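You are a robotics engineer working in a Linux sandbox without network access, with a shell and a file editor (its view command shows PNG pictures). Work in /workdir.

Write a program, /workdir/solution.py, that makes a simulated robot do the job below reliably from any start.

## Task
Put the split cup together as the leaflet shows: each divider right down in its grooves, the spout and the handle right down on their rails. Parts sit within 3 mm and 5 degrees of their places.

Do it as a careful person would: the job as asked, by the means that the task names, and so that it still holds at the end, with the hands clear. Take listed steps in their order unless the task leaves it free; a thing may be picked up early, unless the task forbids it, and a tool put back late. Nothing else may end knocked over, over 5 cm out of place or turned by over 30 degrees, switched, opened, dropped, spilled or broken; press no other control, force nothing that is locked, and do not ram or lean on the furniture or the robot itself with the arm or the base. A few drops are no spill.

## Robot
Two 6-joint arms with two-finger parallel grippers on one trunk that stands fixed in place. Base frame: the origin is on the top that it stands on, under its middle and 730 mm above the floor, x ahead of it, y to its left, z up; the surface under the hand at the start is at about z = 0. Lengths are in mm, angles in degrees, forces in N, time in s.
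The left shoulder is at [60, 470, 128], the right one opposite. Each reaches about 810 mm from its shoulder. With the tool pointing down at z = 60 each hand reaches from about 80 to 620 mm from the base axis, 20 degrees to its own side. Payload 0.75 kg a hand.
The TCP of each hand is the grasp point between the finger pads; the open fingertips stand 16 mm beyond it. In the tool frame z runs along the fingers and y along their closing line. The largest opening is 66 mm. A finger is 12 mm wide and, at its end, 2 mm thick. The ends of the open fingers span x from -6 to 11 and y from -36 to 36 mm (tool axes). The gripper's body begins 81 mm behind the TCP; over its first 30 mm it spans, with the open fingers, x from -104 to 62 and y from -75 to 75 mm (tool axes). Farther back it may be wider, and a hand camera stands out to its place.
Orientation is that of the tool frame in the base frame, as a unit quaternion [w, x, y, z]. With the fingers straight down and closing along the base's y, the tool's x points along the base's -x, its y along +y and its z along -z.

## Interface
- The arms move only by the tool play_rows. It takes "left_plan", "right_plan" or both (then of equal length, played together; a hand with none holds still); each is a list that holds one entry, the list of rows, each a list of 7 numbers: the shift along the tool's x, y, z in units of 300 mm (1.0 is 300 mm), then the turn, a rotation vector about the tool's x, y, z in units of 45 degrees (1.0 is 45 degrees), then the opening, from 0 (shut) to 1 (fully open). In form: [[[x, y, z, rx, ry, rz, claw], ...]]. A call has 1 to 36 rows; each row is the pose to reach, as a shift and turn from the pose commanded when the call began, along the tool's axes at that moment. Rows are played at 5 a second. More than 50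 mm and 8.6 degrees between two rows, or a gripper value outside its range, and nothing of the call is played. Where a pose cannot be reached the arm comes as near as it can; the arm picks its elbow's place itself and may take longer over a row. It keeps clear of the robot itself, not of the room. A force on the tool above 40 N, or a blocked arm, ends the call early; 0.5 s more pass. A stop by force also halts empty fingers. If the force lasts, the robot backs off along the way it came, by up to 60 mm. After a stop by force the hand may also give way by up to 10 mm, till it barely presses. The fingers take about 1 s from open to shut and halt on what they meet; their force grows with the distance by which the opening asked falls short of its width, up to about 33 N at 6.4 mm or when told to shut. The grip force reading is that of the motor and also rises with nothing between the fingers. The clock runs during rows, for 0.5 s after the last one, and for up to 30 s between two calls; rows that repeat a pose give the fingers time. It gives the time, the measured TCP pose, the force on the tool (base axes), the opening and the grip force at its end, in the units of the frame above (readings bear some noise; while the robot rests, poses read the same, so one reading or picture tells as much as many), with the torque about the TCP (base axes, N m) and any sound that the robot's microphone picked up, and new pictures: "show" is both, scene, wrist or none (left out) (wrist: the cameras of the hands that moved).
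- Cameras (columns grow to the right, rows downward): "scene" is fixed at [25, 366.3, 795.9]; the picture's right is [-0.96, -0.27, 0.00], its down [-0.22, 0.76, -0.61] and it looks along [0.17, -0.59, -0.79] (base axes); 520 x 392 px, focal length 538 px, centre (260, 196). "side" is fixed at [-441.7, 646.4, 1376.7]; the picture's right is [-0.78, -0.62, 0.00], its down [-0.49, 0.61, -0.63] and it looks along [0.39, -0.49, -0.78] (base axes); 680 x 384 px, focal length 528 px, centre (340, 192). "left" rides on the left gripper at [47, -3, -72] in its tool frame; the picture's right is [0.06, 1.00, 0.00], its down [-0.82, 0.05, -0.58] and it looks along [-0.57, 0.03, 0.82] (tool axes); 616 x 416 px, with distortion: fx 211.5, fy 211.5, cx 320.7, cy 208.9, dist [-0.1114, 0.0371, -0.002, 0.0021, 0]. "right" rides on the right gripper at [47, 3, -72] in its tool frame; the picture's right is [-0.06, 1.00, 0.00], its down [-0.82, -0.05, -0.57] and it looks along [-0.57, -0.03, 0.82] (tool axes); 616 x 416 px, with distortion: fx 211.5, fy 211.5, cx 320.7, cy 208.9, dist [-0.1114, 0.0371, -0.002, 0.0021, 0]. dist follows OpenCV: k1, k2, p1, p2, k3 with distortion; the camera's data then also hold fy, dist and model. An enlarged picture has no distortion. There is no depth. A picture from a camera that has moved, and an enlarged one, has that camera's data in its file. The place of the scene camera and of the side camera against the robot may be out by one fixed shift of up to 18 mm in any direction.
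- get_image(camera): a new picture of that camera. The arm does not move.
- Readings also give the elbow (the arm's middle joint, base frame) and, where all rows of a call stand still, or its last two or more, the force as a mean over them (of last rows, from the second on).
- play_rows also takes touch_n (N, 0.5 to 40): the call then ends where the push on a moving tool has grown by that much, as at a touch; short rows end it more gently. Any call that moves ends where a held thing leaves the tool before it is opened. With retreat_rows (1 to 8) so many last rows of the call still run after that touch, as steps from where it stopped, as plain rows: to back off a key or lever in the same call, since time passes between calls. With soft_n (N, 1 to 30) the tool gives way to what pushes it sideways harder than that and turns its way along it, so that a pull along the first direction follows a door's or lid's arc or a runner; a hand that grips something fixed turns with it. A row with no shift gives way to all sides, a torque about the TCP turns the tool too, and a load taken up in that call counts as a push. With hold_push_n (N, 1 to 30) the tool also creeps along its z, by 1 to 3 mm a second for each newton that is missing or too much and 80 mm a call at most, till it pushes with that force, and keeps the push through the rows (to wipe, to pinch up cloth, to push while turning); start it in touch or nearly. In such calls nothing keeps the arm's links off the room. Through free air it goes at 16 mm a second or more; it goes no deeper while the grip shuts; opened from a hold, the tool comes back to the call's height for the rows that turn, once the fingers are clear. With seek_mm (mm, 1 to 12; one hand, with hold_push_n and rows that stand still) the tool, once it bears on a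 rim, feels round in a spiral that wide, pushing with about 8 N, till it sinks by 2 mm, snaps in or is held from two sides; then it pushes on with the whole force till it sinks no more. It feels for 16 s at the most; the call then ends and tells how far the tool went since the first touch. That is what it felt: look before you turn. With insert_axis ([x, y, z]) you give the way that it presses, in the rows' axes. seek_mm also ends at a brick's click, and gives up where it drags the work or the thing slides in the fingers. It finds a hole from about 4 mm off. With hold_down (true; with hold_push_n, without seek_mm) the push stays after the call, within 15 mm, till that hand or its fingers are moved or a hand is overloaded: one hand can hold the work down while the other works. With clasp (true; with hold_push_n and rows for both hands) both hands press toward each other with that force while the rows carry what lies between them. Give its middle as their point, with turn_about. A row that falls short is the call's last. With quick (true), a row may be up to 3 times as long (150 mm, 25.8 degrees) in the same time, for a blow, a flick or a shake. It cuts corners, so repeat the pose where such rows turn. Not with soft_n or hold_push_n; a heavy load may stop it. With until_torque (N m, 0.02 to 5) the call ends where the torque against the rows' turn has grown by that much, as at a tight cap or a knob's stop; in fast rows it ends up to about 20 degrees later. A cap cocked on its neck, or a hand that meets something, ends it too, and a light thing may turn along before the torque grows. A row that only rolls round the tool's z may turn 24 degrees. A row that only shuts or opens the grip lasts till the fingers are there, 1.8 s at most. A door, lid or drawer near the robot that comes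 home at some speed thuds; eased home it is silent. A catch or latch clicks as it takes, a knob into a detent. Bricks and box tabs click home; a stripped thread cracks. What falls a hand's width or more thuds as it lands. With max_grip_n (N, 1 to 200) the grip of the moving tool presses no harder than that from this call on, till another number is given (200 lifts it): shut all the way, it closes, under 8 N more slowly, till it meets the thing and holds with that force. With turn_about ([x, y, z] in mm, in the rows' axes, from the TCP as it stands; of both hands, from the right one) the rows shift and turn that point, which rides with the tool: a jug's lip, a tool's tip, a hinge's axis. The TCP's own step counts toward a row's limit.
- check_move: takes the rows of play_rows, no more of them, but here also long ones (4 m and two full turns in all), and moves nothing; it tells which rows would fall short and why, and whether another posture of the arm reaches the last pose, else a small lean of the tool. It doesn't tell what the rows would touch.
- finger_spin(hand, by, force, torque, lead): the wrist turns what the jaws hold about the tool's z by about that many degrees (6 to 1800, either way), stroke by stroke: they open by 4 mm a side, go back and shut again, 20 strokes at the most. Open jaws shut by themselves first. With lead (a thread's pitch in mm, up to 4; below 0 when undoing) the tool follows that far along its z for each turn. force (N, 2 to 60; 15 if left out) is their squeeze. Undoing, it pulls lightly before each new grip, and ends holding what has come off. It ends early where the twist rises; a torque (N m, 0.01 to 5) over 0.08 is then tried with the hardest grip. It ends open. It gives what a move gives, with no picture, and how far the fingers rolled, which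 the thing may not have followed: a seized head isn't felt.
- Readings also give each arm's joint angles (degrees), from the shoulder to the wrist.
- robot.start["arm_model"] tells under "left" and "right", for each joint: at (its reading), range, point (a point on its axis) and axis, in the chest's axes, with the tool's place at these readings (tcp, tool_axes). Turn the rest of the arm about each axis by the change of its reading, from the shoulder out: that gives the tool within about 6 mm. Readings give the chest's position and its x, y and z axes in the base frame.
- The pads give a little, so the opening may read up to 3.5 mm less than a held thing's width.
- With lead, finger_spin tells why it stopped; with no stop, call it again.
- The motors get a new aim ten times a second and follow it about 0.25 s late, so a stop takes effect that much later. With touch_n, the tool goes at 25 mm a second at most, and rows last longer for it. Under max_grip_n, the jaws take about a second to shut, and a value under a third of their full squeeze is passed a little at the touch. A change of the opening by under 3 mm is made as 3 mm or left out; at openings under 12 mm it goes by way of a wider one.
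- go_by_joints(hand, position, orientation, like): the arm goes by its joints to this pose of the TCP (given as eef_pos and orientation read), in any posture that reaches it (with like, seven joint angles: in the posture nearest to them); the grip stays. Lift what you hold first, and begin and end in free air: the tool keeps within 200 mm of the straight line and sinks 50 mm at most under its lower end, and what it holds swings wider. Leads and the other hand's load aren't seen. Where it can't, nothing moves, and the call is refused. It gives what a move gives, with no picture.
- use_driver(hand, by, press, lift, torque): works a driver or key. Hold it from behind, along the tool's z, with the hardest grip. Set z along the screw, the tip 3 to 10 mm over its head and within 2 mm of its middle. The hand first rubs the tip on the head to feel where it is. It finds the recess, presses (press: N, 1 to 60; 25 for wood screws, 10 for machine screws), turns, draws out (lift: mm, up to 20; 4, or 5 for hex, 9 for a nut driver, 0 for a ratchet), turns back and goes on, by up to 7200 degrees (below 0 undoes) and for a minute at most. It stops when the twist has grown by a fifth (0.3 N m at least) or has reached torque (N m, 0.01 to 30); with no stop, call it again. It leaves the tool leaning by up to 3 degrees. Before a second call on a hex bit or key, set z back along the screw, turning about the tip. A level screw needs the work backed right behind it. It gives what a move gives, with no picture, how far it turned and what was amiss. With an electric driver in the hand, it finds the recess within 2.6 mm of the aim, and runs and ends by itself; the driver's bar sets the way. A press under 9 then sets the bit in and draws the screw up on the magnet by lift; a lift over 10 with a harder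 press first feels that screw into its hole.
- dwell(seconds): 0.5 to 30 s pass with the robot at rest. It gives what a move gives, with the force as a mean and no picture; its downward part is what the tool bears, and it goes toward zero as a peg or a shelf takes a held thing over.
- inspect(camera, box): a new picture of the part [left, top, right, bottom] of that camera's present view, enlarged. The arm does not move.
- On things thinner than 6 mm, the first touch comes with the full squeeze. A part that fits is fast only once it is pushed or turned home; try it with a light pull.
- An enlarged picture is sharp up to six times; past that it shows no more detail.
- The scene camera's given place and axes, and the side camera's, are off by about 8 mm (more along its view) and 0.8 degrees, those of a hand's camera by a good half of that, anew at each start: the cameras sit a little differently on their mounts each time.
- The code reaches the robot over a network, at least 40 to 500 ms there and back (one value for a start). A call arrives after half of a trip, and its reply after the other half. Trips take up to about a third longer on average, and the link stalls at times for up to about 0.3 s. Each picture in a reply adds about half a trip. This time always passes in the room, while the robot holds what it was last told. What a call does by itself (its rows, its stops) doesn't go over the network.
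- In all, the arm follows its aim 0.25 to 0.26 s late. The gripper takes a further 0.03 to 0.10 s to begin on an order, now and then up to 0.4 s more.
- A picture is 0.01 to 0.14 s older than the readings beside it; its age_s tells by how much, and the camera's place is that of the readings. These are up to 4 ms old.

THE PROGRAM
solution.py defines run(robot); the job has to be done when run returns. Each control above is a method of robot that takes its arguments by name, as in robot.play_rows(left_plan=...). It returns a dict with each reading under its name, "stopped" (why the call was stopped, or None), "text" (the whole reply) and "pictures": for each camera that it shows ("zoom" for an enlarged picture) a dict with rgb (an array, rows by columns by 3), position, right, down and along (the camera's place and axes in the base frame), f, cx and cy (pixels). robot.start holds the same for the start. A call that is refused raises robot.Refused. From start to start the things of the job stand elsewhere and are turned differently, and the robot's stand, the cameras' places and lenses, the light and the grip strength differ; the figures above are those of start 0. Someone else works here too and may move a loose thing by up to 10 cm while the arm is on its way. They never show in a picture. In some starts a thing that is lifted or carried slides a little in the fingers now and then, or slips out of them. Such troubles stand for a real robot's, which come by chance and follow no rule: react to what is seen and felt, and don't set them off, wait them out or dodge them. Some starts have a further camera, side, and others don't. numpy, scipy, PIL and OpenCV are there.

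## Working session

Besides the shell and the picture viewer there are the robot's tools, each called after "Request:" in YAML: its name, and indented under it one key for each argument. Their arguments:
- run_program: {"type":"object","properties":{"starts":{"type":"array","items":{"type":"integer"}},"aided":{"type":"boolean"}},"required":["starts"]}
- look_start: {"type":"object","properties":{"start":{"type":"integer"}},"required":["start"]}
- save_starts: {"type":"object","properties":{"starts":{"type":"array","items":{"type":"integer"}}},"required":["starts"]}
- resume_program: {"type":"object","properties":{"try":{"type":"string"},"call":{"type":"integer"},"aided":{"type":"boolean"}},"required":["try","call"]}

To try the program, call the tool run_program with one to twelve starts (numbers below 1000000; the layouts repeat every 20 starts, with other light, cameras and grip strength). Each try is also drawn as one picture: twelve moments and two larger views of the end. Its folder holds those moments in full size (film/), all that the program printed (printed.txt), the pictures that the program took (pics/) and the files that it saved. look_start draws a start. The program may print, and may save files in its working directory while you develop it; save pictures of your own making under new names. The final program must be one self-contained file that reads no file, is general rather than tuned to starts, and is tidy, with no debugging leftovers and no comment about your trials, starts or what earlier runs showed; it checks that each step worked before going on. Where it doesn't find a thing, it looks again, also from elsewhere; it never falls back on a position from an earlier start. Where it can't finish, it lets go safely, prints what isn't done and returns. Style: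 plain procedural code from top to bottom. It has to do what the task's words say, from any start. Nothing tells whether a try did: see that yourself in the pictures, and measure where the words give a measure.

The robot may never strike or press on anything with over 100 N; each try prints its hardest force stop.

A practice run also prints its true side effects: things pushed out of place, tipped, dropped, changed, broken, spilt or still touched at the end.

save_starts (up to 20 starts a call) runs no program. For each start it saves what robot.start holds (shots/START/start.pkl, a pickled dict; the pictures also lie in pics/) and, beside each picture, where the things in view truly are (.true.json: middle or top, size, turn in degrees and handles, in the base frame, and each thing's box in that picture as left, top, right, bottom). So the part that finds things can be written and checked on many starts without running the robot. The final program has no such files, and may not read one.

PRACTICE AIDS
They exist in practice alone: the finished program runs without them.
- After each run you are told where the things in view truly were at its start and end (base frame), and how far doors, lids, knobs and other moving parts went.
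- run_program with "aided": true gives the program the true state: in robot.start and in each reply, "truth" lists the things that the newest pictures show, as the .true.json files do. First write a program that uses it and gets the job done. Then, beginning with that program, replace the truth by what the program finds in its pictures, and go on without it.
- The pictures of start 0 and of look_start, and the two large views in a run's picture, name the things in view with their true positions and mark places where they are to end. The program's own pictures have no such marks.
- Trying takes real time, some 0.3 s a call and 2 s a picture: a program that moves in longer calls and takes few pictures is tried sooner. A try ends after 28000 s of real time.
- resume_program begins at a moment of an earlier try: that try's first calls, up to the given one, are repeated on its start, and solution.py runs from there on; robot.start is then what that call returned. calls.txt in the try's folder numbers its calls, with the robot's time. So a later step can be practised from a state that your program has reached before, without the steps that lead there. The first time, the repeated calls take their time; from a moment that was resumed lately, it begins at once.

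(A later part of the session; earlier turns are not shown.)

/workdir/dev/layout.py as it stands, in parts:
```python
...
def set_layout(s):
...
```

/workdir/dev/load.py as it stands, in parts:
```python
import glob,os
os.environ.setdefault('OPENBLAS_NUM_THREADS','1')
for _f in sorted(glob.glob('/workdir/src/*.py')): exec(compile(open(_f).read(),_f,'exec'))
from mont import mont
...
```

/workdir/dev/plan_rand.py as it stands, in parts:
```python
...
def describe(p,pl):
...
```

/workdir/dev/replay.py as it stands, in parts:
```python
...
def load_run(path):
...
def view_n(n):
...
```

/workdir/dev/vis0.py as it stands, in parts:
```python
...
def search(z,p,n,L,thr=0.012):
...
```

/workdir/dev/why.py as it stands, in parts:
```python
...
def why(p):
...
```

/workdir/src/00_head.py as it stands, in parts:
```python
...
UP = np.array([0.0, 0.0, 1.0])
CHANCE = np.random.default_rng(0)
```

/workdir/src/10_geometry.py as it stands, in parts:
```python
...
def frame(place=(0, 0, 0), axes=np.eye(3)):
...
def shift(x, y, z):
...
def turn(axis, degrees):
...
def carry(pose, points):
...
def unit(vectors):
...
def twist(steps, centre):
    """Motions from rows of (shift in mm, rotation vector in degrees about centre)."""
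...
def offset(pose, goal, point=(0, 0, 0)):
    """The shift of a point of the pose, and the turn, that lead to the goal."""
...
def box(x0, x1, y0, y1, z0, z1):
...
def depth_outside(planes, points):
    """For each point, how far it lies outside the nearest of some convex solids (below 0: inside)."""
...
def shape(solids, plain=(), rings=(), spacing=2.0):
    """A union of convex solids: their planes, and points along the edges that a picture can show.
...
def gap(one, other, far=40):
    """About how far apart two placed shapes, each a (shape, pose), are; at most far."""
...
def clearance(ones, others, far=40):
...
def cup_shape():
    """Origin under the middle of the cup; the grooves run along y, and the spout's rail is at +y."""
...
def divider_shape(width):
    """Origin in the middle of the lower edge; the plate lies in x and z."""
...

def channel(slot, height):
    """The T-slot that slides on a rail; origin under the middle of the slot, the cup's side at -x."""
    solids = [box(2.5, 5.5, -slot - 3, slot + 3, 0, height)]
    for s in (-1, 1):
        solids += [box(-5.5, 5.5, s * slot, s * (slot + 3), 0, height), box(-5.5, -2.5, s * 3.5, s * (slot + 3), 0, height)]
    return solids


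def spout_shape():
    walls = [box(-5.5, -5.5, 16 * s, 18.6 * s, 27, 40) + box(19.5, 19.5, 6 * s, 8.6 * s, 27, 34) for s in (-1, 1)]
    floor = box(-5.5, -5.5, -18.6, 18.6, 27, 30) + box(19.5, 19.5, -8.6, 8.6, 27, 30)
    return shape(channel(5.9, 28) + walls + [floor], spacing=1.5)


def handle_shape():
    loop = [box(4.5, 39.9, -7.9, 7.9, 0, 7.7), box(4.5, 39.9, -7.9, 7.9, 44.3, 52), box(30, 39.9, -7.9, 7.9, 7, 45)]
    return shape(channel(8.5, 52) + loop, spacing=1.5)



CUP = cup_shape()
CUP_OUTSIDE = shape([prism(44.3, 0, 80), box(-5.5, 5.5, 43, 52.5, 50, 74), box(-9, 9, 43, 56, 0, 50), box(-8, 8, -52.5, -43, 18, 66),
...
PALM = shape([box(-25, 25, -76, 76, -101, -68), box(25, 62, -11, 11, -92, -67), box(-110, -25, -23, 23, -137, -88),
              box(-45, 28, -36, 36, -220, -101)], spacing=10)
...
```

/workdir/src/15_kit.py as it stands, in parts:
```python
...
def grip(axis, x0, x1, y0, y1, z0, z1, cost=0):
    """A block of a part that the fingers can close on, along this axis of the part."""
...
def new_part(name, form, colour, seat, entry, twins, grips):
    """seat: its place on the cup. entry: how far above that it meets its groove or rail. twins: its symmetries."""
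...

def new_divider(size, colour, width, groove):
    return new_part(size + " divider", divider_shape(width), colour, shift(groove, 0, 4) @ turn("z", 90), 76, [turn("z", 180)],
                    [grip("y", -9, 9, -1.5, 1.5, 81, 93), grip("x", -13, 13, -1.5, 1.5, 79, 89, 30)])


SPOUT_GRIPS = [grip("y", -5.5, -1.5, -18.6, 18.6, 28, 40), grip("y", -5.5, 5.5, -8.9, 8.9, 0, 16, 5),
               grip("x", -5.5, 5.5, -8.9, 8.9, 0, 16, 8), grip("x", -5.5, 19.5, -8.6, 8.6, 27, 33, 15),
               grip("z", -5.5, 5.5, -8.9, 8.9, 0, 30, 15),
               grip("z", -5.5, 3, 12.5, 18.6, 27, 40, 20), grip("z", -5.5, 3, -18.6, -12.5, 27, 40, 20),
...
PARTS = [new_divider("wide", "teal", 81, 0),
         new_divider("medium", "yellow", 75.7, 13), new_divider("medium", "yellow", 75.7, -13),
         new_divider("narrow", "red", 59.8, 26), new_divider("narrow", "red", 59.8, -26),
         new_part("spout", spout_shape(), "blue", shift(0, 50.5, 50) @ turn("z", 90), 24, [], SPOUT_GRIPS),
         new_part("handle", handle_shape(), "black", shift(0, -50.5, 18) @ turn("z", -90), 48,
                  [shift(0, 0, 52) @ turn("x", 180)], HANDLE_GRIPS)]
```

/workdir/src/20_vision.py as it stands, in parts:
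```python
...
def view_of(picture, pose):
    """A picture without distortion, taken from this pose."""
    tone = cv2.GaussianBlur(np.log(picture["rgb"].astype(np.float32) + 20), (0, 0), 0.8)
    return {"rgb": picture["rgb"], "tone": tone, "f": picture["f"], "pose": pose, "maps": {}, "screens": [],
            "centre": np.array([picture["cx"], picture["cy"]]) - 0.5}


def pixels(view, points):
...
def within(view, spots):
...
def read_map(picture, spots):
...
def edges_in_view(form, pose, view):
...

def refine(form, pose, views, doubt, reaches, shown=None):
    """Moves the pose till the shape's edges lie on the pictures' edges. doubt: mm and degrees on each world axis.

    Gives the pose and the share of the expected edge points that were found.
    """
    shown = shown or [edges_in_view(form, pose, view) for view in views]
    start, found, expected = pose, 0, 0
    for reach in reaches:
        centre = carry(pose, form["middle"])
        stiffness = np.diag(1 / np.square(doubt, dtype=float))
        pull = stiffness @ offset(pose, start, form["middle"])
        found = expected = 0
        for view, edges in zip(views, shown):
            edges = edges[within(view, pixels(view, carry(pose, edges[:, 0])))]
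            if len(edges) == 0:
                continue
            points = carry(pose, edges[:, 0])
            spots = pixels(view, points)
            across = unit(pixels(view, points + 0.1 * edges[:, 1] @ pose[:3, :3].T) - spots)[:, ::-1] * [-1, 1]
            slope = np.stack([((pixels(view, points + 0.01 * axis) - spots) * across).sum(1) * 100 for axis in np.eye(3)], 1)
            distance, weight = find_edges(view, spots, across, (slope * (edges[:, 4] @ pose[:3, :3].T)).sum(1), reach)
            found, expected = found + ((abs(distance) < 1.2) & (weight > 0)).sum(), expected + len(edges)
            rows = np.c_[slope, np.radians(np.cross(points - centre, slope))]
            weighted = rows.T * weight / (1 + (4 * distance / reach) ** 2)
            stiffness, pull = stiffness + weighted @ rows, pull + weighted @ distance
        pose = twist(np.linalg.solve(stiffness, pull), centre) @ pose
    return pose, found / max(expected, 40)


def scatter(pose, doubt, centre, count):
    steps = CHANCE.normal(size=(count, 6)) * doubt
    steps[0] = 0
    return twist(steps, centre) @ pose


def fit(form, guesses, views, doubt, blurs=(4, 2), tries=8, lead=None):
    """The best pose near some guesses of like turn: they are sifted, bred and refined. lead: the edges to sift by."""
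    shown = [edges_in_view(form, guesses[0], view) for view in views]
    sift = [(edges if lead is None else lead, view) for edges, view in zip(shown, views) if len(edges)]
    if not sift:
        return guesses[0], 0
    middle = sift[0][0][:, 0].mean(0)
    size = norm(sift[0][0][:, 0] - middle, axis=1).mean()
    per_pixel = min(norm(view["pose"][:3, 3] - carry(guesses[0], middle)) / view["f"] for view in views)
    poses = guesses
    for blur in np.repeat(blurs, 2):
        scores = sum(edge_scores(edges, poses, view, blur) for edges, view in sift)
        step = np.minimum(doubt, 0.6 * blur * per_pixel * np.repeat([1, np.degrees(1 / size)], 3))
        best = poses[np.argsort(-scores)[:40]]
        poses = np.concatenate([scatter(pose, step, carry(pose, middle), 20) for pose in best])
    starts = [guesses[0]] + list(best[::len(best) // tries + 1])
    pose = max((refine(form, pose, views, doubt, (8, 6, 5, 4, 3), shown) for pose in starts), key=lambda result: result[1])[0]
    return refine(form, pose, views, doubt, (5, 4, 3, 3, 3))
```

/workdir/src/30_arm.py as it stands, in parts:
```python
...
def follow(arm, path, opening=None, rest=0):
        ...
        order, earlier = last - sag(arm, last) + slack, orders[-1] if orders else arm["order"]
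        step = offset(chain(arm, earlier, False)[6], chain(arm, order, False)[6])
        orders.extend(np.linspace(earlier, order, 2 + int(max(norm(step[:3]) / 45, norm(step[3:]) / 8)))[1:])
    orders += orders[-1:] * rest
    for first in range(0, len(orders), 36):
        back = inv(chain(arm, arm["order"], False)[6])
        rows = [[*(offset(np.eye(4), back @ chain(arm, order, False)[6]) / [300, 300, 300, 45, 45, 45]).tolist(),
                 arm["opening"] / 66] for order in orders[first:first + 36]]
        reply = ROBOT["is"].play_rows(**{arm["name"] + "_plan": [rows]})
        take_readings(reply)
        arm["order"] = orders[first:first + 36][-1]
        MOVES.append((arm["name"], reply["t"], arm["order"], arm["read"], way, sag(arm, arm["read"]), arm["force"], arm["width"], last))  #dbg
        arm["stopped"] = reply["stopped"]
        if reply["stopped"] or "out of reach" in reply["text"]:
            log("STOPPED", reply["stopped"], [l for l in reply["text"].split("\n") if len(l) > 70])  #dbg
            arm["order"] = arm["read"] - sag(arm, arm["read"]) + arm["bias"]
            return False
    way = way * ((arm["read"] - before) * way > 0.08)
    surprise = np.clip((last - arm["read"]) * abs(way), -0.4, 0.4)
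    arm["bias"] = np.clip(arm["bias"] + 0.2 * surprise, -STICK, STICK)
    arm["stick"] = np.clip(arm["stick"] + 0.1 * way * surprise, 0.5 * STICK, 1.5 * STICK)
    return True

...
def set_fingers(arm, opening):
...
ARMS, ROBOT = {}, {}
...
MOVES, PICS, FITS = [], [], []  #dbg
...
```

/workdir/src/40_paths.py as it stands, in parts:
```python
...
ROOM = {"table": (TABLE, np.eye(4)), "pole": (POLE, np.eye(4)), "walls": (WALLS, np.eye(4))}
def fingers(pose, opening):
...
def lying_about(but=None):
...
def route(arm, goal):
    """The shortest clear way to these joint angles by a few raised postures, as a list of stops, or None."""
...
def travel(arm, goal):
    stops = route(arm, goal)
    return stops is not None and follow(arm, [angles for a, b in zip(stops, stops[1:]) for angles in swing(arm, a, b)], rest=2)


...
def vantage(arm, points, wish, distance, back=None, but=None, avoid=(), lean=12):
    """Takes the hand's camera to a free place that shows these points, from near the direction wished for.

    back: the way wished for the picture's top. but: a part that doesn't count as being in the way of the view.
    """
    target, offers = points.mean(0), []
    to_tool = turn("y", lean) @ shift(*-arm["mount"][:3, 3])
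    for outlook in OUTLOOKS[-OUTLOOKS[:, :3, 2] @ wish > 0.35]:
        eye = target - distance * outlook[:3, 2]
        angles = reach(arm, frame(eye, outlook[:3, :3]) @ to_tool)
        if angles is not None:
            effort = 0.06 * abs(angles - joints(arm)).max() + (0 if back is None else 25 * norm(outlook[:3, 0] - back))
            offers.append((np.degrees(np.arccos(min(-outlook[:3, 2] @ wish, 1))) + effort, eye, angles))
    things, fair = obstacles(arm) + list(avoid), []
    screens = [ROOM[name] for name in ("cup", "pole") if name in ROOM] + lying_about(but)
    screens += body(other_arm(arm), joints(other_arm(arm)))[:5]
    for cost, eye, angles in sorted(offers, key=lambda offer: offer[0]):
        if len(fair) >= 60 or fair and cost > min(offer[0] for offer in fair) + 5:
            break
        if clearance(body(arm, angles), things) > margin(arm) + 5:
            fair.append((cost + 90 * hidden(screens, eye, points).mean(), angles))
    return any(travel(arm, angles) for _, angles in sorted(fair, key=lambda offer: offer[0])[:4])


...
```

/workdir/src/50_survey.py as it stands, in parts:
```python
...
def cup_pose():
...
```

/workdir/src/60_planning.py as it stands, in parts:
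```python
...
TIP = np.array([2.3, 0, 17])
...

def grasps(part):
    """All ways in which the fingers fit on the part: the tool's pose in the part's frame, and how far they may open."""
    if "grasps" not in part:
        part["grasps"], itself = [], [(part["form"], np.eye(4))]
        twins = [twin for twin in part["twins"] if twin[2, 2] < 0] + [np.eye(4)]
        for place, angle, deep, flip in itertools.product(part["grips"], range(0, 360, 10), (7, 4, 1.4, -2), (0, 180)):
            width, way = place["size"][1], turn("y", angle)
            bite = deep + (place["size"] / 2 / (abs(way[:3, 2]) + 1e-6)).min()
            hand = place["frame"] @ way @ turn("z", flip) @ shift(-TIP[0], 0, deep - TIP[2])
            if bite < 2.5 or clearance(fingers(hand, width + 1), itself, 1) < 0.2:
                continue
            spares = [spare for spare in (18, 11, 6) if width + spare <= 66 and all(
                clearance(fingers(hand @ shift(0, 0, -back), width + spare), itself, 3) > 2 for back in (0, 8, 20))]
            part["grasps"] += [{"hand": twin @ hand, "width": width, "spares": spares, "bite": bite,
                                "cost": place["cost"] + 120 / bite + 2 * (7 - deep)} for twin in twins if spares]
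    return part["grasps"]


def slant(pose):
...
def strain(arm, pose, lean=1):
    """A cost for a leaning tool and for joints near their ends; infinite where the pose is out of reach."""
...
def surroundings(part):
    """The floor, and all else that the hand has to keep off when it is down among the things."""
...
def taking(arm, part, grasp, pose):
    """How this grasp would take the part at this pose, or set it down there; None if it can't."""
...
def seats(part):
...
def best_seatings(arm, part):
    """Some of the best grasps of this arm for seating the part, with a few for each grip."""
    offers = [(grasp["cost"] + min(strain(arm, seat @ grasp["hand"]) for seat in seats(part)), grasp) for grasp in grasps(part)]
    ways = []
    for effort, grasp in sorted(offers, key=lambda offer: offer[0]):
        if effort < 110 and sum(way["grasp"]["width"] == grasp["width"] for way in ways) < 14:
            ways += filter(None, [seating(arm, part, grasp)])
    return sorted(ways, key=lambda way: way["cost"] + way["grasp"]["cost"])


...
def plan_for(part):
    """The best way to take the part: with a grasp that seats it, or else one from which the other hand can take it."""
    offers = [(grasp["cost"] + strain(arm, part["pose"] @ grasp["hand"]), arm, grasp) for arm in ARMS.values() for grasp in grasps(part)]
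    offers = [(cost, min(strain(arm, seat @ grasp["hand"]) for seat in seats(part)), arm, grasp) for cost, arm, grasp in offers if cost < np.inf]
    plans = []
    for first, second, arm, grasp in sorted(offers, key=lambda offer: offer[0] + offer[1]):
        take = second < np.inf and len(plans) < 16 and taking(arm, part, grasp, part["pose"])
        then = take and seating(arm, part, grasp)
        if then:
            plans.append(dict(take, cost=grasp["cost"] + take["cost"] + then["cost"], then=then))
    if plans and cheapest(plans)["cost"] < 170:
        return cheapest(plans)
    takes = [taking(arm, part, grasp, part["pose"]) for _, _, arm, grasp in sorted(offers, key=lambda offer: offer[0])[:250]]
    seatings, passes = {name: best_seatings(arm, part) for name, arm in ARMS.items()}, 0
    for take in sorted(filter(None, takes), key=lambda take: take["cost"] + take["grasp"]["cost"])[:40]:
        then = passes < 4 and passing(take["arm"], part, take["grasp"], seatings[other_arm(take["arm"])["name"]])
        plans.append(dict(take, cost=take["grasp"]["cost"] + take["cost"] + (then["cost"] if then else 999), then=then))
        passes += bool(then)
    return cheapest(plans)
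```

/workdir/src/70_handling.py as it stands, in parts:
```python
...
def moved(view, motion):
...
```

View /workdir/v/h1.png

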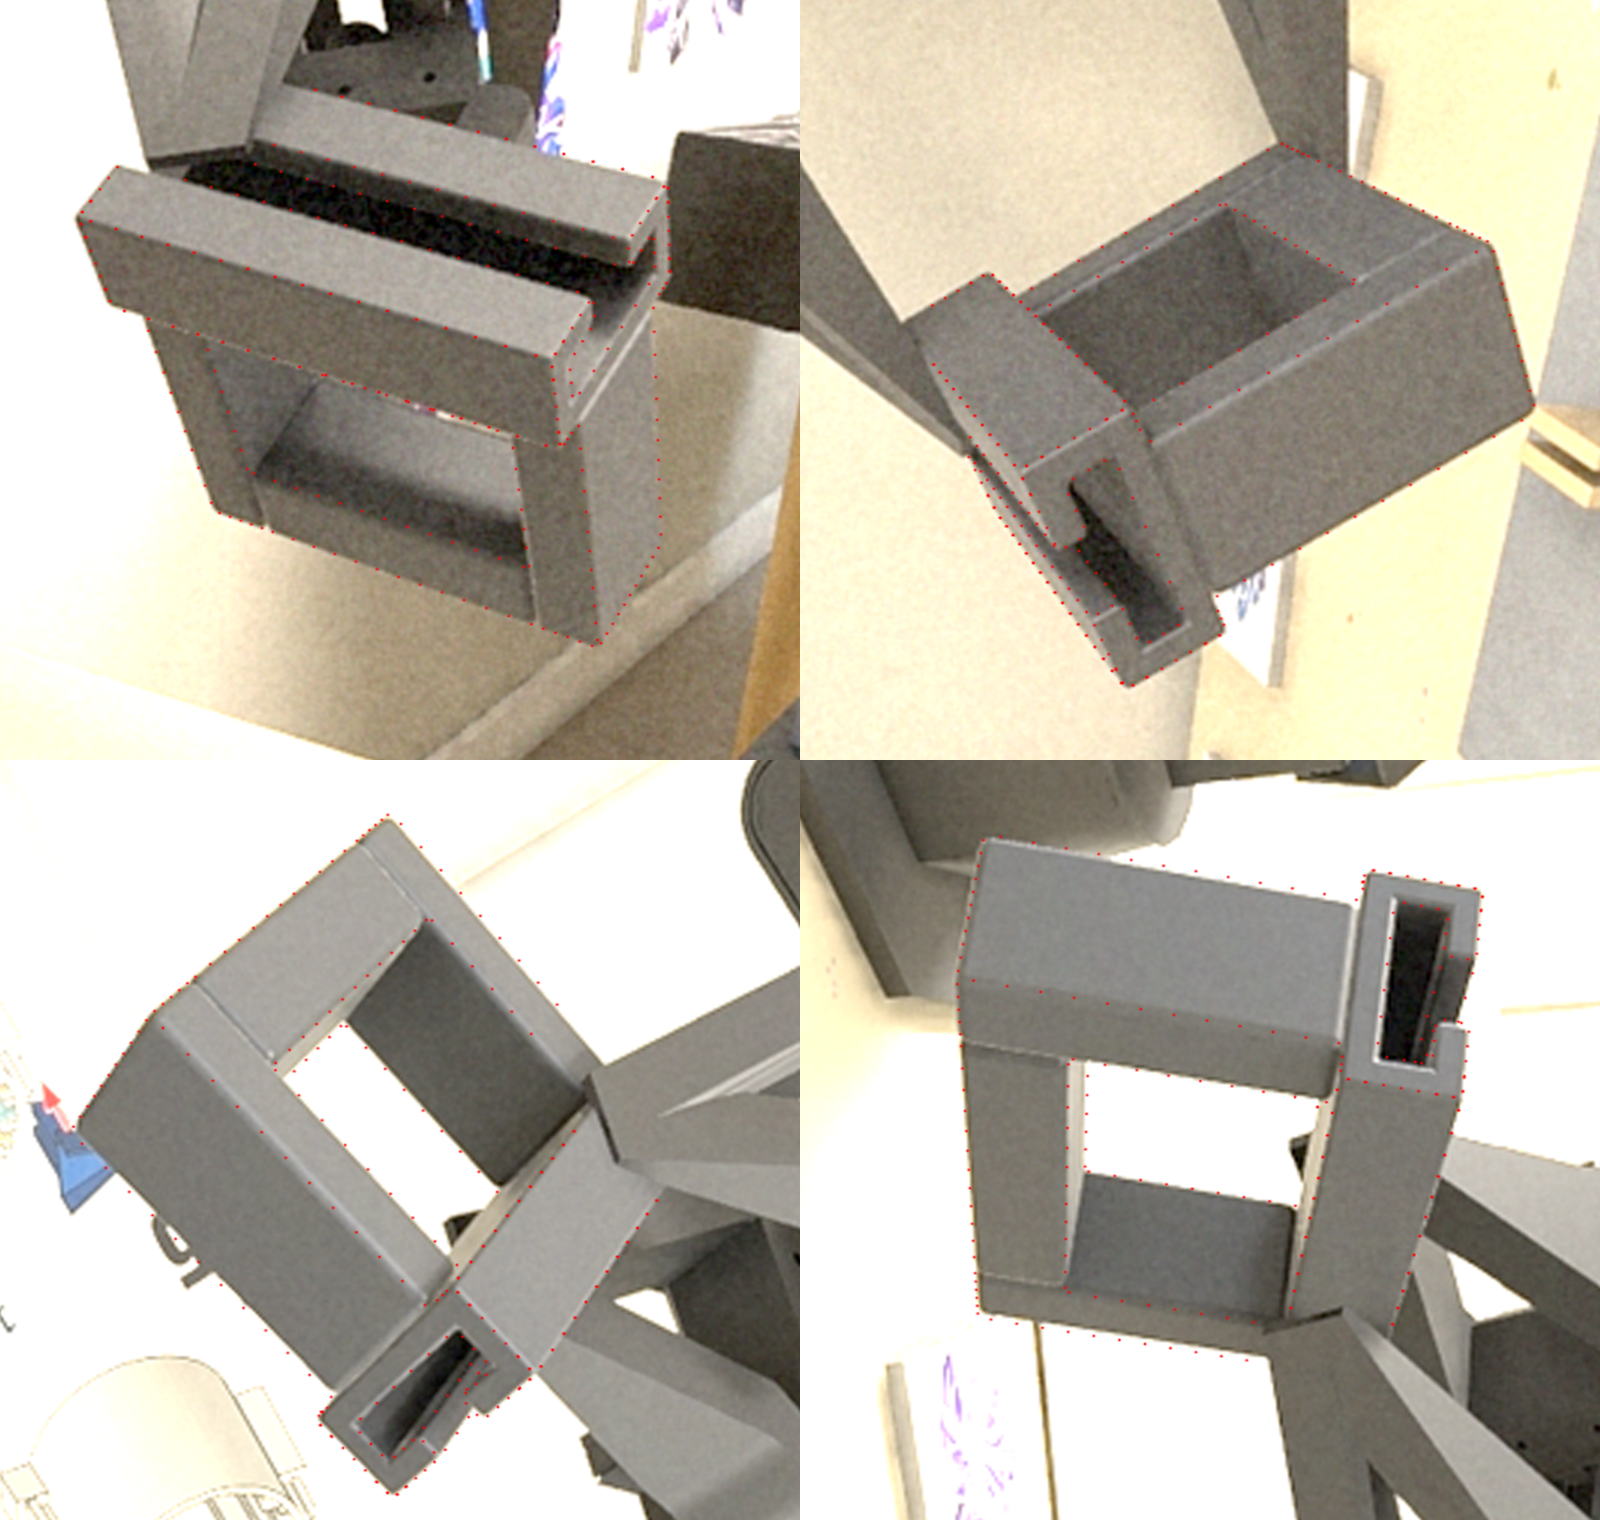

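```bash
cd /workdir && cat > dev/bias.py <<'E'
exec(open('dev/replay.py').read())
log=lambda *a:None
def find_edges(view, spots, across, bright, reach):
    steps = np.arange(-reach - 2, reach + 3)
    line = spots[:, None] + steps[:, None] * across[:, None]
    profile = sum(read_map(view["lin"], line + k * across[:, None, ::-1] * [1, -1]) for k in (-2, 0, 2)) / 3
    slope = (profile[:, 2:] - profile[:, :-2]) / 2
    size = np.sqrt((slope ** 2).mean(2))
    st = np.sqrt(((slope/(profile[:,1:-1] if G else 1))**2).mean(2))[:,1:-1]/(G or 1)
    before, here, after = size[:, :-2], size[:, 1:-1], size[:, 2:]
    peak = (here >= before) & (here > after) & (st > 0.012) & (slope[:, 1:-1].sum(2) * bright[:, None] >= 0)
    distance = steps[2:-2] + peak * 0.5 * (before - after) / np.minimum(before - 2 * here + after, -1e-9)
    best = np.arange(len(spots)), (peak * np.minimum(st, 0.1) ** 0.7 * np.exp(-1.4 * (distance / reach) ** 2)).argmax(1)
    return distance[best], np.minimum(st[best] / 0.05, 1) * peak[best]
def hshape(e):
    sol=[box(2.5+e,5.5-e,-11.5+e,11.5-e,e,52-e)]
    for s in(-1,1): sol+=[box(-5.5+e,5.5-e,s*(8.5+e),s*(11.5-e),e,52-e),box(-5.5+e,-2.5-e,s*(3.5+e),s*(11.5-e),e,52-e)]
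    sol+=[box(4.5,40-e,-8+e,8-e,e,8-e),box(4.5,40-e,-8+e,8-e,44+e,52-e),box(30+e,40-e,-8+e,8-e,7,45)]
    return shape(sol,spacing=1.5)
data=[]
TN={'handle':'cup handle','spout':'pouring spout'}
for run in ('013_start10','012_start0','012_start3','013_start8'):
  load_run('runs/'+run); seen=set()
  for name,ns,poses,share in FITS:
    if name=='cup' or share<0.6: continue
    part=[p for p in PARTS if p['name']==name][0]
    for n,p in zip(ns,poses):
        cp=[f for f in FITS if f[0]=='cup' and f[1]==[n]]
        if not cp or not PICS[n]['truth'] or n in seen: continue
        seen.add(n)
        cam=cup_pose()@inv(cp[0][2][0])
        tr=PICS[n]['truth']; c=[x for x in tr if x['name']=='split cup']
        if not c: continue
        mid=carry(cam@p,part['form']['middle'])
        ts=[np.array(x['centre'])-c[0]['centre']+cup_pose()[:3,3]+[0,0,40] for x in tr if x['name']==TN.get(name,name)]
        if not ts: continue
        t=min(ts,key=lambda t:norm(t-mid))
        if norm(t-mid)>9 or t[2]<95: continue
        v=view_n(n); v=moved(v,cam@inv(v['pose']))
        data.append((name,part['form'],v,cam@p,t,cup_pose()))
for G in (0,1,2):
  for d in data: v=d[2]; v['lin']=v['tone'] if G==0 else cv2.GaussianBlur((v['rgb'].astype(np.float32)+20)**G,(0,0),0.8)
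  for e in (None,0.2,0.35,0.5):
    res={}
    Hh=hshape(e) if e else None
    for name,form,v,p,t,cp in data:
        if e and name!='handle': continue
        f=Hh or form
        p1,s1=refine(f,p,[v],[60]*6,(6,5,4,3,3,3,3))
        ray=unit(t-v['pose'][:3,3])
        res.setdefault(name,[]).append(((carry(p1,f['middle'])-t)@ray,s1))
    print('G',G,'e',e,{k[:6]:(len(r),round(float(np.median(r,0)[0]),1),round(float(np.std(r,0)[0]),1),round(float(np.mean(r,0)[1]),3)) for k,r in res.items()})
E
python dev/bias.py 2>&1 | tail -20
```

```text
/workdir/dev/bias.py:9: RuntimeWarning: divide by zero encountered in divide
  st = np.sqrt(((slope/(profile[:,1:-1] if G else 1))**2).mean(2))[:,1:-1]/(G or 1)
G 0 e None {'wide d': (12, 0.2, 0.7, 0.873), 'medium': (24, 0.4, 1.0, 0.905), 'narrow': (27, 0.0, 1.0, 0.898), 'spout': (16, 1.2, 0.8, 0.921), 'handle': (37, 3.9, 1.1, 0.887)}
G 0 e 0.2 {'handle': (37, 1.5, 0.9, 0.869)}
G 0 e 0.35 {'handle': (37, -0.6, 1.1, 0.82)}
G 0 e 0.5 {'handle': (37, -2.9, 1.6, 0.733)}
G 1 e None {'wide d': (12, 0.2, 0.8, 0.872), 'medium': (24, 0.4, 1.1, 0.91), 'narrow': (27, -0.0, 1.4, 0.899), 'spout': (16, 1.0, 0.6, 0.92), 'handle': (37, 3.6, 0.9, 0.882)}
G 1 e 0.2 {'handle': (37, 1.1, 0.8, 0.869)}
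G 1 e 0.35 {'handle': (37, -1.1, 1.0, 0.822)}
G 1 e 0.5 {'handle': (37, -2.9, 1.3, 0.739)}
G 2 e None {'wide d': (12, 0.2, 0.8, 0.862), 'medium': (24, 0.3, 1.1, 0.915), 'narrow': (27, -0.1, 2.0, 0.893), 'spout': (16, 0.9, 0.6, 0.911), 'handle': (37, 3.2, 0.9, 0.872)}
G 2 e 0.2 {'handle': (37, 0.8, 0.7, 0.863)}
G 2 e 0.35 {'handle': (37, -1.3, 1.0, 0.823)}
G 2 e 0.5 {'handle': (37, -3.6, 1.4, 0.74)}
```

```bash
cd /workdir && cat > dev/bias2.py <<'E'
src=open('dev/bias.py').read()
exec(src[:src.index('def find_edges')]); exec(src[src.index('def hshape'):src.index('for G in')])
data=[d for d in data if d[0]=='handle']
def hs(P):
    xo,xi,bo,slot,W,gp,e,lw,bar,oi,oo=P
    sol=[box(xi,bo,-W,W,e,52-e)]
    for s in(-1,1): sol+=[box(-xo,bo,s*slot,s*W,e,52-e),box(-xo,-xi,s*gp,s*W,e,52-e)]
    sol+=[box(4.5,oo,-lw,lw,e,bar),box(4.5,oo,-lw,lw,52-bar,52-e),box(oi,oo,-lw,lw,7,45)]
    return shape(sol,spacing=1.5)
poses=[d[3] for d in data]
def ev(P,keep=False):
    f=hs(P); r=[]
    for i,(name,form,v,p,t,cp) in enumerate(data):
        p1,s1=refine(f,poses[i],[v],[60]*6,(4,3,3))
        if keep: poses[i]=p1
        e=edges_in_view(f,p1,v); pts=carry(p1,e[:,0]); sp=pixels(v,pts); ok=within(v,sp); e,pts,sp=e[ok],pts[ok],sp[ok]
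        ac=unit(pixels(v,pts+0.1*e[:,1]@p1[:3,:3].T)-sp)[:,::-1]*[-1,1]
        d,w=find_edges(v,sp,ac,0*sp[:,0],3)
        r.append(((carry(p1,[17.25,0,26])-t)@unit(t-v['pose'][:3,3]),s1,(np.exp(-d**2/2/.6**2)*(w>0)).mean()))
    r=np.array(r); return np.median(r[:,0]),r[:,1].mean(),r[:,2].mean(),r[:,0].std()
P=np.array([5.4,2.5,5.4,8.4,11.3,3.45,.45,7.75,8,29.5,39.2])
for k in range(3): r=ev(P,True)
cost=lambda r:-r[2]+0.02*abs(r[0])
print(r)
for step in (.3,.15,.1):
  for i in range(len(P)):
    for s in (1,-1):
        imp=False
        while True:
            Q=P.copy();Q[i]+=s*step; q=ev(Q)
            if cost(q)<cost(r)-1e-3: P=Q; r=ev(P,True); imp=True
            else: break
        if imp: break
  print(P,np.array(r),flush=True)
E
timeout 550 python dev/bias2.py 2>&1 | tail -20
```

```text
(np.float64(0.39891721850239975), np.float64(0.888428593359718), np.float64(0.7255642670409128), np.float64(0.9846088169395962))
[ 5.1   2.5   5.7   8.4  11.3   3.45  0.45  7.75  7.7  29.8  39.2 ] [0.05 0.89 0.74 0.98]
[ 5.1   2.65  5.55  8.4  11.3   3.45  0.45  7.75  7.7  29.8  39.2 ] [-0.04  0.89  0.74  0.97]
[ 5.1   2.65  5.55  8.4  11.3   3.45  0.45  7.75  7.7  29.8  39.2 ] [-0.04  0.89  0.74  0.97]
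```

```bash
cd /workdir
python - <<'E'
import re
p='src/10_geometry.py'; s=open(p).read()
old=s[s.index('def channel('):s.index('def spout_shape')]
new='''def channel(slot, wall, z0, z1):
    """The T-slot that slides on a rail; origin under the middle of the slot, the cup's side at -x."""
    back, side = 2.5 + wall, slot + wall
    solids = [box(2.5, back, -side, side, z0, z1)]
    for s in (-1, 1):
        solids += [box(-back, back, s * slot, s * side, z0, z1), box(-back, -2.5, s * 3.5, s * side, z0, z1)]
    return solids


'''
s=s.replace(old,new)
s=s.replace("channel(5.9, 28)","channel(5.9, 3, 0, 28)")
old=s[s.index('def handle_shape('):s.index('CUP = cup_shape()')]
new='''def handle_shape():
    """A little under its true size, as its rounded edges show it."""
    loop = [box(4.5, 39.2, -7.75, 7.75, *ends) for ends in ((0.45, 7.7), (44.3, 51.55))] + [box(29.7, 39.2, -7.75, 7.75, 7, 45)]
    return shape(channel(8.45, 2.85, 0.45, 51.55) + loop, spacing=1.5)


'''
s=s.replace(old,new)
open(p,'w').write(s)

p='src/20_vision.py'; s=open(p).read()
old=s[s.index('def refine('):s.index('def scatter(')]
new='''def refine(form, pose, views, doubt, reaches, shown=None):
    """Moves the pose till the shape's edges lie on the pictures' edges. doubt: mm and degrees on each world axis.

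    Where there are several pictures, each camera's aim may be out by its play, in degrees.
    Gives the pose and the share of the expected edge points that were found.
    """
    shown = shown or [edges_in_view(form, pose, view) for view in views]
    plays = [np.radians(view["play"] if len(views) > 1 else 1e-3) * view["f"] for view in views]
    start, aims, found, expected = pose, np.zeros(2 * len(views)), 0, 0
    for reach in reaches:
        centre = carry(pose, form["middle"])
        stiffness = np.diag(1 / np.square(np.r_[doubt, np.repeat(plays, 2) / 3]))
        pull = stiffness @ np.r_[offset(pose, start, form["middle"]), -aims]
        found = expected = 0
        for view, edges, own in zip(views, shown, np.eye(len(aims)).reshape(len(views), 2, -1)):
            edges = edges[within(view, pixels(view, carry(pose, edges[:, 0])))]
            if len(edges) == 0:
                continue
            points = carry(pose, edges[:, 0])
            spots = pixels(view, points)
            across = unit(pixels(view, points + 0.1 * edges[:, 1] @ pose[:3, :3].T) - spots)[:, ::-1] * [-1, 1]
            slope = np.stack([((pixels(view, points + 0.01 * axis) - spots) * across).sum(1) * 100 for axis in np.eye(3)], 1)
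            bright = (slope * (edges[:, 4] @ pose[:3, :3].T)).sum(1)
            distance, weight = find_edges(view, spots + own @ aims, across, bright, reach)
            found, expected = found + ((abs(distance) < 1.2) & (weight > 0)).sum(), expected + len(edges)
            rows = np.c_[slope, np.radians(np.cross(points - centre, slope)), across @ own]
            weighted = rows.T * weight / (1 + (4 * distance / reach) ** 2)
            stiffness, pull = stiffness + weighted @ rows, pull + weighted @ distance
        step = np.linalg.solve(stiffness, pull)
        pose, aims = twist(step[:6], centre) @ pose, aims + step[6:]
    return pose, found / max(expected, 40)


'''
s=s.replace(old,new)
s=s.replace('''"pose": pose, "maps": {}, "screens": [],''','''"pose": pose, "play": 0.5, "maps": {}, "screens": [],''')
s=s.replace("return refine(form, pose, views, doubt, (5, 4, 3, 3, 3))","return refine(form, pose, views, doubt, (8, 6, 5, 4, 3, 3, 3))")
open(p,'w').write(s)
E
cat > t.py <<'E'
exec(open('dev/replay.py').read())
log=lambda *a:None
import re
TN={'handle':'cup handle','spout':'pouring spout'}
res={}
for run in ('013_start10','012_start0','013_start8','013_start32'):
  load_run('runs/'+run)
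  L=open('runs/'+run+'/log.txt').read()
  for name,ns,poses,share in FITS:
    if name=='cup' or len(ns)<2 or share<0.4: continue
    part=[p for p in PARTS if p['name']==name][0]; f=part['form']
    vs=[]; cupv=0
    for n in ns:
        v=view_n(n); cp=[x for x in FITS if x[0]=='cup' and x[1]==[n]]
        if cp: v=moved(v,cup_pose()@inv(cp[0][2][0])@inv(v['pose'])); cupv=1
        vs.append(v)
    p0=vs[-1]['pose']@poses[-1]
    if carry(p0,f['middle'])[2]<120: continue
    tr=PICS[ns[-1]]['truth']; c=[x for x in tr if x['name']=='split cup']
    ts=[np.array(x['centre'])-c[0]['centre']+cup_pose()[:3,3]+[0,0,40] for x in tr if c and x['name']==TN.get(name,name)]
    t=min(ts,key=lambda t:norm(t-carry(p0,f['middle']))) if ts else None
    for play in (0.01,0.15,0.5):
        for v in vs: v['play']=play
        p,s=fit(f,scatter(p0,[2]*6,carry(p0,f['middle']),500),vs,[6]*6,blurs=(8,4,2),tries=3)
        e=carry(p,f['middle'])-t if t is not None and cupv else np.full(3,np.nan)
        res.setdefault((name[-6:],cupv,play),[]).append([share,s,*e])
for k,r in sorted(res.items()):
    r=np.array(r); print(k,len(r),'old',r[:,0].mean().round(2),'new',r[:,1].mean().round(2),r[:,1].min().round(2),'err',np.nanmean(r[:,2:],0),np.nanstd(r[:,2:],0))
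E
timeout 570 python t.py 2>&1 | grep -v Warn | tail -24
```

```text
  r=np.array(r); print(k,len(r),'old',r[:,0].mean().round(2),'new',r[:,1].mean().round(2),r[:,1].min().round(2),'err',np.nanmean(r[:,2:],0),np.nanstd(r[:,2:],0))
  var = nanvar(a, axis=axis, dtype=dtype, out=out, ddof=ddof,
('handle', 0, 0.01) 16 old 0.55 new 0.65 0.57 err [nan nan nan] [nan nan nan]
('handle', 0, 0.15) 16 old 0.55 new 0.74 0.57 err [nan nan nan] [nan nan nan]
('handle', 0, 0.5) 16 old 0.55 new 0.75 0.6 err [nan nan nan] [nan nan nan]
('handle', 1, 0.01) 8 old 0.74 new 0.85 0.7 err [-1.39  0.32  0.21] [0.73 1.16 1.07]
('handle', 1, 0.15) 8 old 0.74 new 0.88 0.81 err [-1.16  0.16  0.  ] [0.45 0.86 0.71]
('handle', 1, 0.5) 8 old 0.74 new 0.89 0.83 err [-0.69  0.06 -0.19] [0.68 0.8  0.61]
('ivider', 1, 0.01) 16 old 0.81 new 0.8 0.73 err [-0.14  0.14  0.01] [0.39 0.79 0.43]
('ivider', 1, 0.15) 16 old 0.81 new 0.83 0.73 err [-0.1   0.03 -0.1 ] [0.38 0.8  0.43]
('ivider', 1, 0.5) 16 old 0.81 new 0.84 0.73 err [-0.03 -0.11 -0.17] [0.42 0.81 0.63]
('spout', 0, 0.01) 2 old 0.81 new 0.67 0.65 err [nan nan nan] [nan nan nan]
('spout', 0, 0.15) 2 old 0.81 new 0.85 0.8 err [nan nan nan] [nan nan nan]
('spout', 0, 0.5) 2 old 0.81 new 0.86 0.8 err [nan nan nan] [nan nan nan]
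('spout', 1, 0.01) 3 old 0.89 new 0.85 0.82 err [-0.29  0.22  0.43] [1.15 0.46 0.32]
('spout', 1, 0.15) 3 old 0.89 new 0.91 0.89 err [-0.06 -0.07  0.18] [1.25 0.43 0.26]
('spout', 1, 0.5) 3 old 0.89 new 0.91 0.9 err [ 0.25 -0.38  0.01] [1.25 0.51 0.39]
```

```bash
cd /workdir && rm -rf src_old2 && cp -r src src_old2 && cat > dev/ed.py <<'E'
def rep(p,old,new,count=1):
    p='/workdir/src/'+[f for f in sorted(__import__('os').listdir('/workdir/src')) if f.startswith(p)][0]
    s=open(p).read(); assert s.count(old)>=1,(p,old[:60]); assert count!=1 or s.count(old)==1,(p,'many',old[:60])
    open(p,'w').write(s.replace(old,new))
def repf(p,name,new):
    import re
    p='/workdir/src/'+[f for f in sorted(__import__('os').listdir('/workdir/src')) if f.startswith(p)][0]
    s=open(p).read(); i=s.index('def '+name+'(')
    m=re.search(r'\n\n\n(?=\S)|\Z',s[i:]); j=i+m.start()
    tail=s[j:] or '\n'
    open(p,'w').write(s[:i]+new.strip('\n')+tail if new.strip() else s[:i].rstrip('\n')+tail)
E
python - <<'E'
exec(open('dev/ed.py').read())
repf('15','new_divider','''
def new_divider(size, colour, width, groove):
    half = width / 2
    grips = [grip("y", -9, 9, -1.5, 1.5, 81, 93), grip("x", -13, 13, -1.5, 1.5, 79, 89, 30), grip("y", -6, 6, -1.5, 1.5, 0, 12, 30)]
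    for x in (6 - half, half - 6):
        grips += [grip("y", x - 6, x + 6, -1.5, 1.5, z, z + 12, 25) for z in (2, 32, 63)]
    return new_part(size + " divider", divider_shape(width), colour, shift(groove, 0, 4) @ turn("z", 90), 76, [turn("z", 180)], grips)
''')
repf('60','grasps','''
def grasps(part):
    """All ways in which the fingers fit on the part: the tool's pose in the part's frame, and how far they may open."""
    if "grasps" not in part:
        part["grasps"], itself = [], [(part["form"], np.eye(4))]
        twins = [twin for twin in part["twins"] if twin[2, 2] < 0] + [np.eye(4)]
        for place, angle, deep, flip in itertools.product(part["grips"], range(0, 360, 10), (7, 4, 1.4, -2), (0, 180)):
            width, way = place["size"][1], turn("y", angle)
            bite = deep + (place["size"] / 2 / (abs(way[:3, 2]) + 1e-6)).min()
            hand = place["frame"] @ way @ turn("z", flip) @ shift(-TIP[0], 0, deep - TIP[2])
            if bite < 2.5 or clearance(fingers(hand, width + 1), itself, 1) < 0.2 or gap((PALM, hand), itself[0], 31) < 30:
                continue
            spares = [spare for spare in (18, 11, 6) if width + spare <= 66 and all(
                clearance(fingers(hand @ shift(0, 0, -back), width + spare), itself, 3) > 2 for back in (0, 8, 20))]
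            part["grasps"] += [{"hand": twin @ hand, "place": place, "width": width, "spares": spares, "bite": bite,
                                "cost": place["cost"] + 120 / bite + 2 * (7 - deep)} for twin in twins if spares]
    return part["grasps"]
''')
rep('60','''way["grasp"]["width"] == grasp["width"] for way in ways) < 14''','''way["grasp"]["place"] is grasp["place"] for way in ways) < 14''')
rep('60','''        if effort < 110 and''','''        if effort < 120 and''')
rep('60','''    takes = [taking(arm, part, grasp, part["pose"]) for _, _, arm, grasp in sorted(offers, key=lambda offer: offer[0])[:250]]
''','''    takes = (taking(arm, part, grasp, part["pose"]) for _, _, arm, grasp in sorted(offers, key=lambda offer: offer[0]))
    takes = list(itertools.islice(filter(None, takes), 100))
''')
rep('60','''sorted(filter(None, takes), key''','''sorted(takes, key''')
rep('40','''    stops = route(arm, goal)
''','''    stops = None if goal is None else route(arm, goal)
''')
rep('40','''    target, offers = points.mean(0), []
''','''    target, offers = points.mean(0), []
    if arm["opening"] < 66:
        set_fingers(arm, 66)
''')
rep('30','''        reply = ROBOT["is"].play_rows(**{arm["name"] + "_plan": [rows]})
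''','''        try:
            reply = ROBOT["is"].play_rows(**{arm["name"] + "_plan": [rows]})
        except ROBOT["is"].Refused as refusal:
            log("REFUSED", refusal)  #dbg
            arm["stopped"] = str(refusal)
            return False
''')
E
cat dev/why.py dev/plan_rand.py dev/layout.py
```

```text
from collections import Counter
def why(p):
    floor,things=surroundings(p); C=Counter()
    for arm in ARMS.values():
        for g in grasps(p):
            hand=p['pose']@g['hand']
            if slant(hand)>62: continue
            if strain(arm,hand)==np.inf: C[round(g['width']),'reach']+=1; continue
            w=way_in(arm,p,hand,g)
            if not w:
                op=g['width']+g['spares'][-1]
                under=clearance(fingers(hand,op),floor,8); beside=clearance(fingers(hand,op),things,10); B=body(arm,reach(arm,hand))[2:]
                C[round(g['width']),'under' if under<-.3 else 'beside' if beside<1.5 else 'roomfloor' if clearance(B,floor,25)<9 else 'roomleaf' if clearance(B,[ROOM['leaflet']],25)<9 else 'room' if clearance(B,things,25)<9 else 'way']+=1; continue
            C[round(g['width']),'ok' if way_up(arm,p,p['pose'],hand) else 'up']+=1
    return ' '.join(f'{w}{r}:{n}' for (w,r),n in sorted(C.items()))
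exec(open('dev/layout.py').read())
def drop(p,s,k,gapy=True):
    """random resting pose of attitude k"""
    f=p['form']; R=resting_poses(f)[k]
    for _ in range(500):
        c=cup_pose()[:3,3]
        x=CHANCE.uniform(160,185) if gapy else CHANCE.uniform(60,125)
        y=CHANCE.uniform(20,130)*(1 if p['name']!='handle' else -1)
        pose=shift(c[0]+x,c[1]+y,0 if gapy else 11)@turn('z',CHANCE.uniform(0,360))@R
        if clearance([(f,pose)],[ROOM['board']]*gapy+surroundings(p)[1],1)>0: return pose
def describe(p,pl):
    if not pl: return 'NONE'
    g=pl['grasp']; t=pl['then']
    s=f"{pl['arm']['name'][0]} c{pl['cost']:.0f} w{g['width']:.0f} b{g['bite']:.0f} {slant(p['pose']@g['hand']):.0f}"
    return s+(' ASIDE' if not t else f"/{slant(t['seat']@g['hand']):.0f} s{t['short']}" if 'seat' in t else f" PASS w{t['grasp']['width']:.0f}")
if __name__=='__main__':
  for i in (5,6,0):
    t0=time.time(); print(PARTS[i]['name'],len(grasps(PARTS[i])),round(time.time()-t0),[r[2,:3].round(2).tolist() for r in resting_poses(PARTS[i]['form'])])
  for s in (0,10):
    set_layout(s)
    for p in PARTS[:5]+[PARTS[6]]:
        t0=time.time(); print(p['name'],describe(p,plan_for(p)),round(time.time()-t0)); p['pose']=seats(p)[0]
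exec(open('dev/load.py').read())
import json,sys
def truth_pose(part,t):
    f=part['form']
    if t['tilt']<5: R=turn('z',t['yaw'])
    else:
        # choose the resting face by tilt
        c=sorted(resting_poses(f),key=lambda p:abs(np.degrees(np.arccos(p[2,2]))-t['tilt'])+(0 if part['name']!='handle' else 50*abs(p[2,0]))+(0 if part['name']!='spout' or t['tilt']<88 else 50*(1-p[2,0])))[0]
        R=frame(axes=c[:3,:3]); R=turn('z',t['yaw']-(heading(R) if abs(R[2,0])<.99 else 0))@R
    p=shift(*np.array(t['centre'])-carry(R,f['middle']))@R
    return shift(0,0,t['foot_top_z'][0]-carry(p,f['cloud'])[:,2].min())@p
def set_layout(s):
    d=pickle.load(open(f'shots/{s}/start.pkl','rb'))
    th={(t['name'],tuple(t['centre'])):t for f in glob.glob(f'shots/{s}/pics/*.true.json') for t in json.load(open(f))['things']}
    get=lambda n:[t for t in th.values() if n in t['name']]
    for n in('left','right'): ARMS[n]=new_arm(d,n)
    take_readings(d)
    for k in [k for k in ROOM if k.startswith('stand')]: del ROOM[k]
    c=[t for t in th.values() if t['name']=='split cup'][0]['centre']; place_cup(shift(c[0],c[1],11))
    l=(get('leaflet') or [dict(centre=[c[0]+285,c[1]],yaw=-90)])[0]; ROOM['leaflet']=LEAFLET,shift(*l['centre'][:2],0)@turn('z',l['yaw']+90)@shift(-96.5,0,0)
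    for p,r in zip(PARTS,((-50,135),(96,210),(26,-210),(25,210),(-50,-135))):
        p['pose']=shift(c[0]+r[0],c[1]+r[1],11)@turn('z',-90); ROOM['stand%s'%(r,)]=STAND,p['pose']
    for p in PARTS[5:]: p['pose']=truth_pose(p,get(p['name'])[0]) if get(p['name']) else None
```

```bash
cd /workdir && cat > dev/dropdiv.py <<'E'
__name__='x'
exec(open('dev/plan_rand.py').read()); exec(open('dev/why.py').read())
from scipy.optimize import linprog
log=lambda *a:None
def settle_plate(p,x,y,yaw):
    f=p['form']; low=[ROOM[k] for k in ROOM if k.startswith('stand') or k in('board','peg','cup')]
    pose=shift(x,y,0)@turn('z',yaw)@turn('x',90)@shift(0,0,-42)
    g=np.array([(a,0,b) for a in np.arange(-41,41.1,2) for b in np.arange(0,93.1,2)]); g=g[depth_outside(f['planes'],g)<.5]
    w=carry(pose,g); h=np.zeros(len(w))
    for z in np.arange(1,92,1.):
        for form,P in low:
            if z<P[2,3]+form['high'][2]: h[depth_outside(form['planes'],carry(inv(P),w*[1,1,0]+[0,0,z-.5]))<0]=z
    A=np.c_[w[:,0]-x,w[:,1]-y,np.ones(len(w))]
    r=linprog([0,0,1],A_ub=-A,b_ub=-h,bounds=[(None,None)]*3).x
    n=unit(np.array([-r[0],-r[1],1]))
    if n[2]<.75: return None
    R=frame(axes=Rotation.align_vectors([n],[UP])[0].as_matrix())
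    pose=shift(x,y,r[2]+1.6/n[2])@R@turn('z',yaw)@turn('x',90)@shift(0,0,-42)
    return pose if clearance([(f,pose)],lying_about(p)+[ROOM['leaflet'],ROOM['pole']],1)>0 else None
def random_drop(s,i):
    set_layout(s)
    for q in PARTS: q['seated']=False
    for q in PARTS[:i]: q['pose']=seats(q)[0]; q['seated']=True
    p=PARTS[i]; c=cup_pose()[:2,3]; home=p['pose'][:2,3]
    while True:
        at=c+(home-c)*CHANCE.uniform(0,1.1)+CHANCE.normal(size=2)*45
        pose=settle_plate(p,*at,CHANCE.uniform(0,360))
        if pose is not None: p['pose']=pose; return p
if sys.argv[0].endswith('dropdiv.py'):
  t0=time.time(); print(len(grasps(PARTS[0])),time.time()-t0)
  for k in range(int(sys.argv[1]),int(sys.argv[2])):
    p=random_drop(k%20,k%5); t0=time.time(); pl=plan_for(p)
    print(k,p['name'][:4],carry(p['pose'],p['form']['middle']).round()-cup_pose()[:3,3]*[1,1,0],'tilt',round(np.degrees(np.arccos(abs(p['pose'][2,1])))),describe(p,pl),round(time.time()-t0),'' if pl else why(p),flush=True)
E
timeout 570 python dev/dropdiv.py 0 30 2>&1 | tail -32 | cut -c1-170
```

```text
1224 1.9216420650482178
0 wide [-41. 119.  35.] tilt 28 NONE 21 3beside:32 3room:96 3roomfloor:24 26beside:16 26reach:10
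1 medi [ 98. 247.  29.] tilt 28 NONE 22 26reach:26
2 medi [  19. -256.   25.] tilt 27 r c275 w26 b3 47/60 s24 27 
3 narr [ 11. 222.  33.] tilt 25 l c172 w26 b7 52/30 s1 33 
4 narr [ -30. -129.   30.] tilt 28 r c194 w26 b6 44/50 s1 34 
5 wide [21. 31. 92.] tilt 0 l c201 w26 b3 0 PASS w3 23 
6 medi [ 49. 150.  12.] tilt 0 NONE 25 26reach:17 26under:17
7 medi [ 88. -69.  12.] tilt 0 NONE 24 26reach:33 26under:1
8 narr [ -7. 159.  24.] tilt 23 l c1117 w26 b3 25 ASIDE 33 
9 narr [ -15. -191.   35.] tilt 34 r c178 w26 b6 47/50 s1 28 
10 wide [ 8.  9. 92.] tilt 0 NONE 22 26beside:17 26reach:17
11 medi [-63.  83.  26.] tilt 18 NONE 20 26reach:5 26under:17
12 medi [  69. -212.   24.] tilt 18 r c1107 w26 b3 18 ASIDE 24 
13 narr [-18. 106.  27.] tilt 18 l c1108 w26 b3 2 ASIDE 25 
14 narr [  22. -154.   25.] tilt 25 NONE 26 26beside:8 26reach:18
15 wide [-88. 153.  22.] tilt 26 NONE 20 26reach:8 26room:16 26roomfloor:2
16 medi [ 72. 145.  22.] tilt 13 NONE 23 26reach:15 26under:11
17 medi [  66. -188.   24.] tilt 19 NONE 25 26beside:20 26reach:12 26roomfloor:1 26under:1
18 narr [ 35. 111.  12.] tilt 0 NONE 28 26reach:16 26under:18
19 narr [-31. -84.  60.] tilt 40 l c223 w3 b13 50 PASS w26 37 
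20 wide [-11. 147.  26.] tilt 17 NONE 19 26beside:2 26reach:8 26under:12
21 medi [ 87. -24.  20.] tilt 8 NONE 21 26beside:34
```

```bash
cd /workdir && cat > t.py <<'E'
import sys; exec(open('dev/dropdiv.py').read())
set_layout(6); p=PARTS[1]; c=cup_pose()[:2,3]
p['pose']=settle_plate(p,c[0]+49,c[1]+150,30); print(p['pose'])
floor,things=surroundings(p)
for g in grasps(p):
    h=p['pose']@g['hand']
    if g['width']==26 and slant(h)<25: print(round(slant(h)),round(g['bite'],1),g['spares'],carry(h,TIP),[round(strain(a,h)) if strain(a,h)<1e9 else None for a in ARMS.values()],round(clearance(fingers(h,32),floor,8),2))
E
python t.py | cut -c1-150
```

```text
NoneTraceback (most recent call last):
  File "/workdir/t.py", line 6, in <module>
    h=p['pose']@g['hand']
      ~~~~~~~~~^~~~~~~~~~
ValueError: matmul: Input operand 0 does not have enough dimensions (has 0, gufunc core with signature (n?,k),(k,m?)->(n?,m?) requires 1)
```

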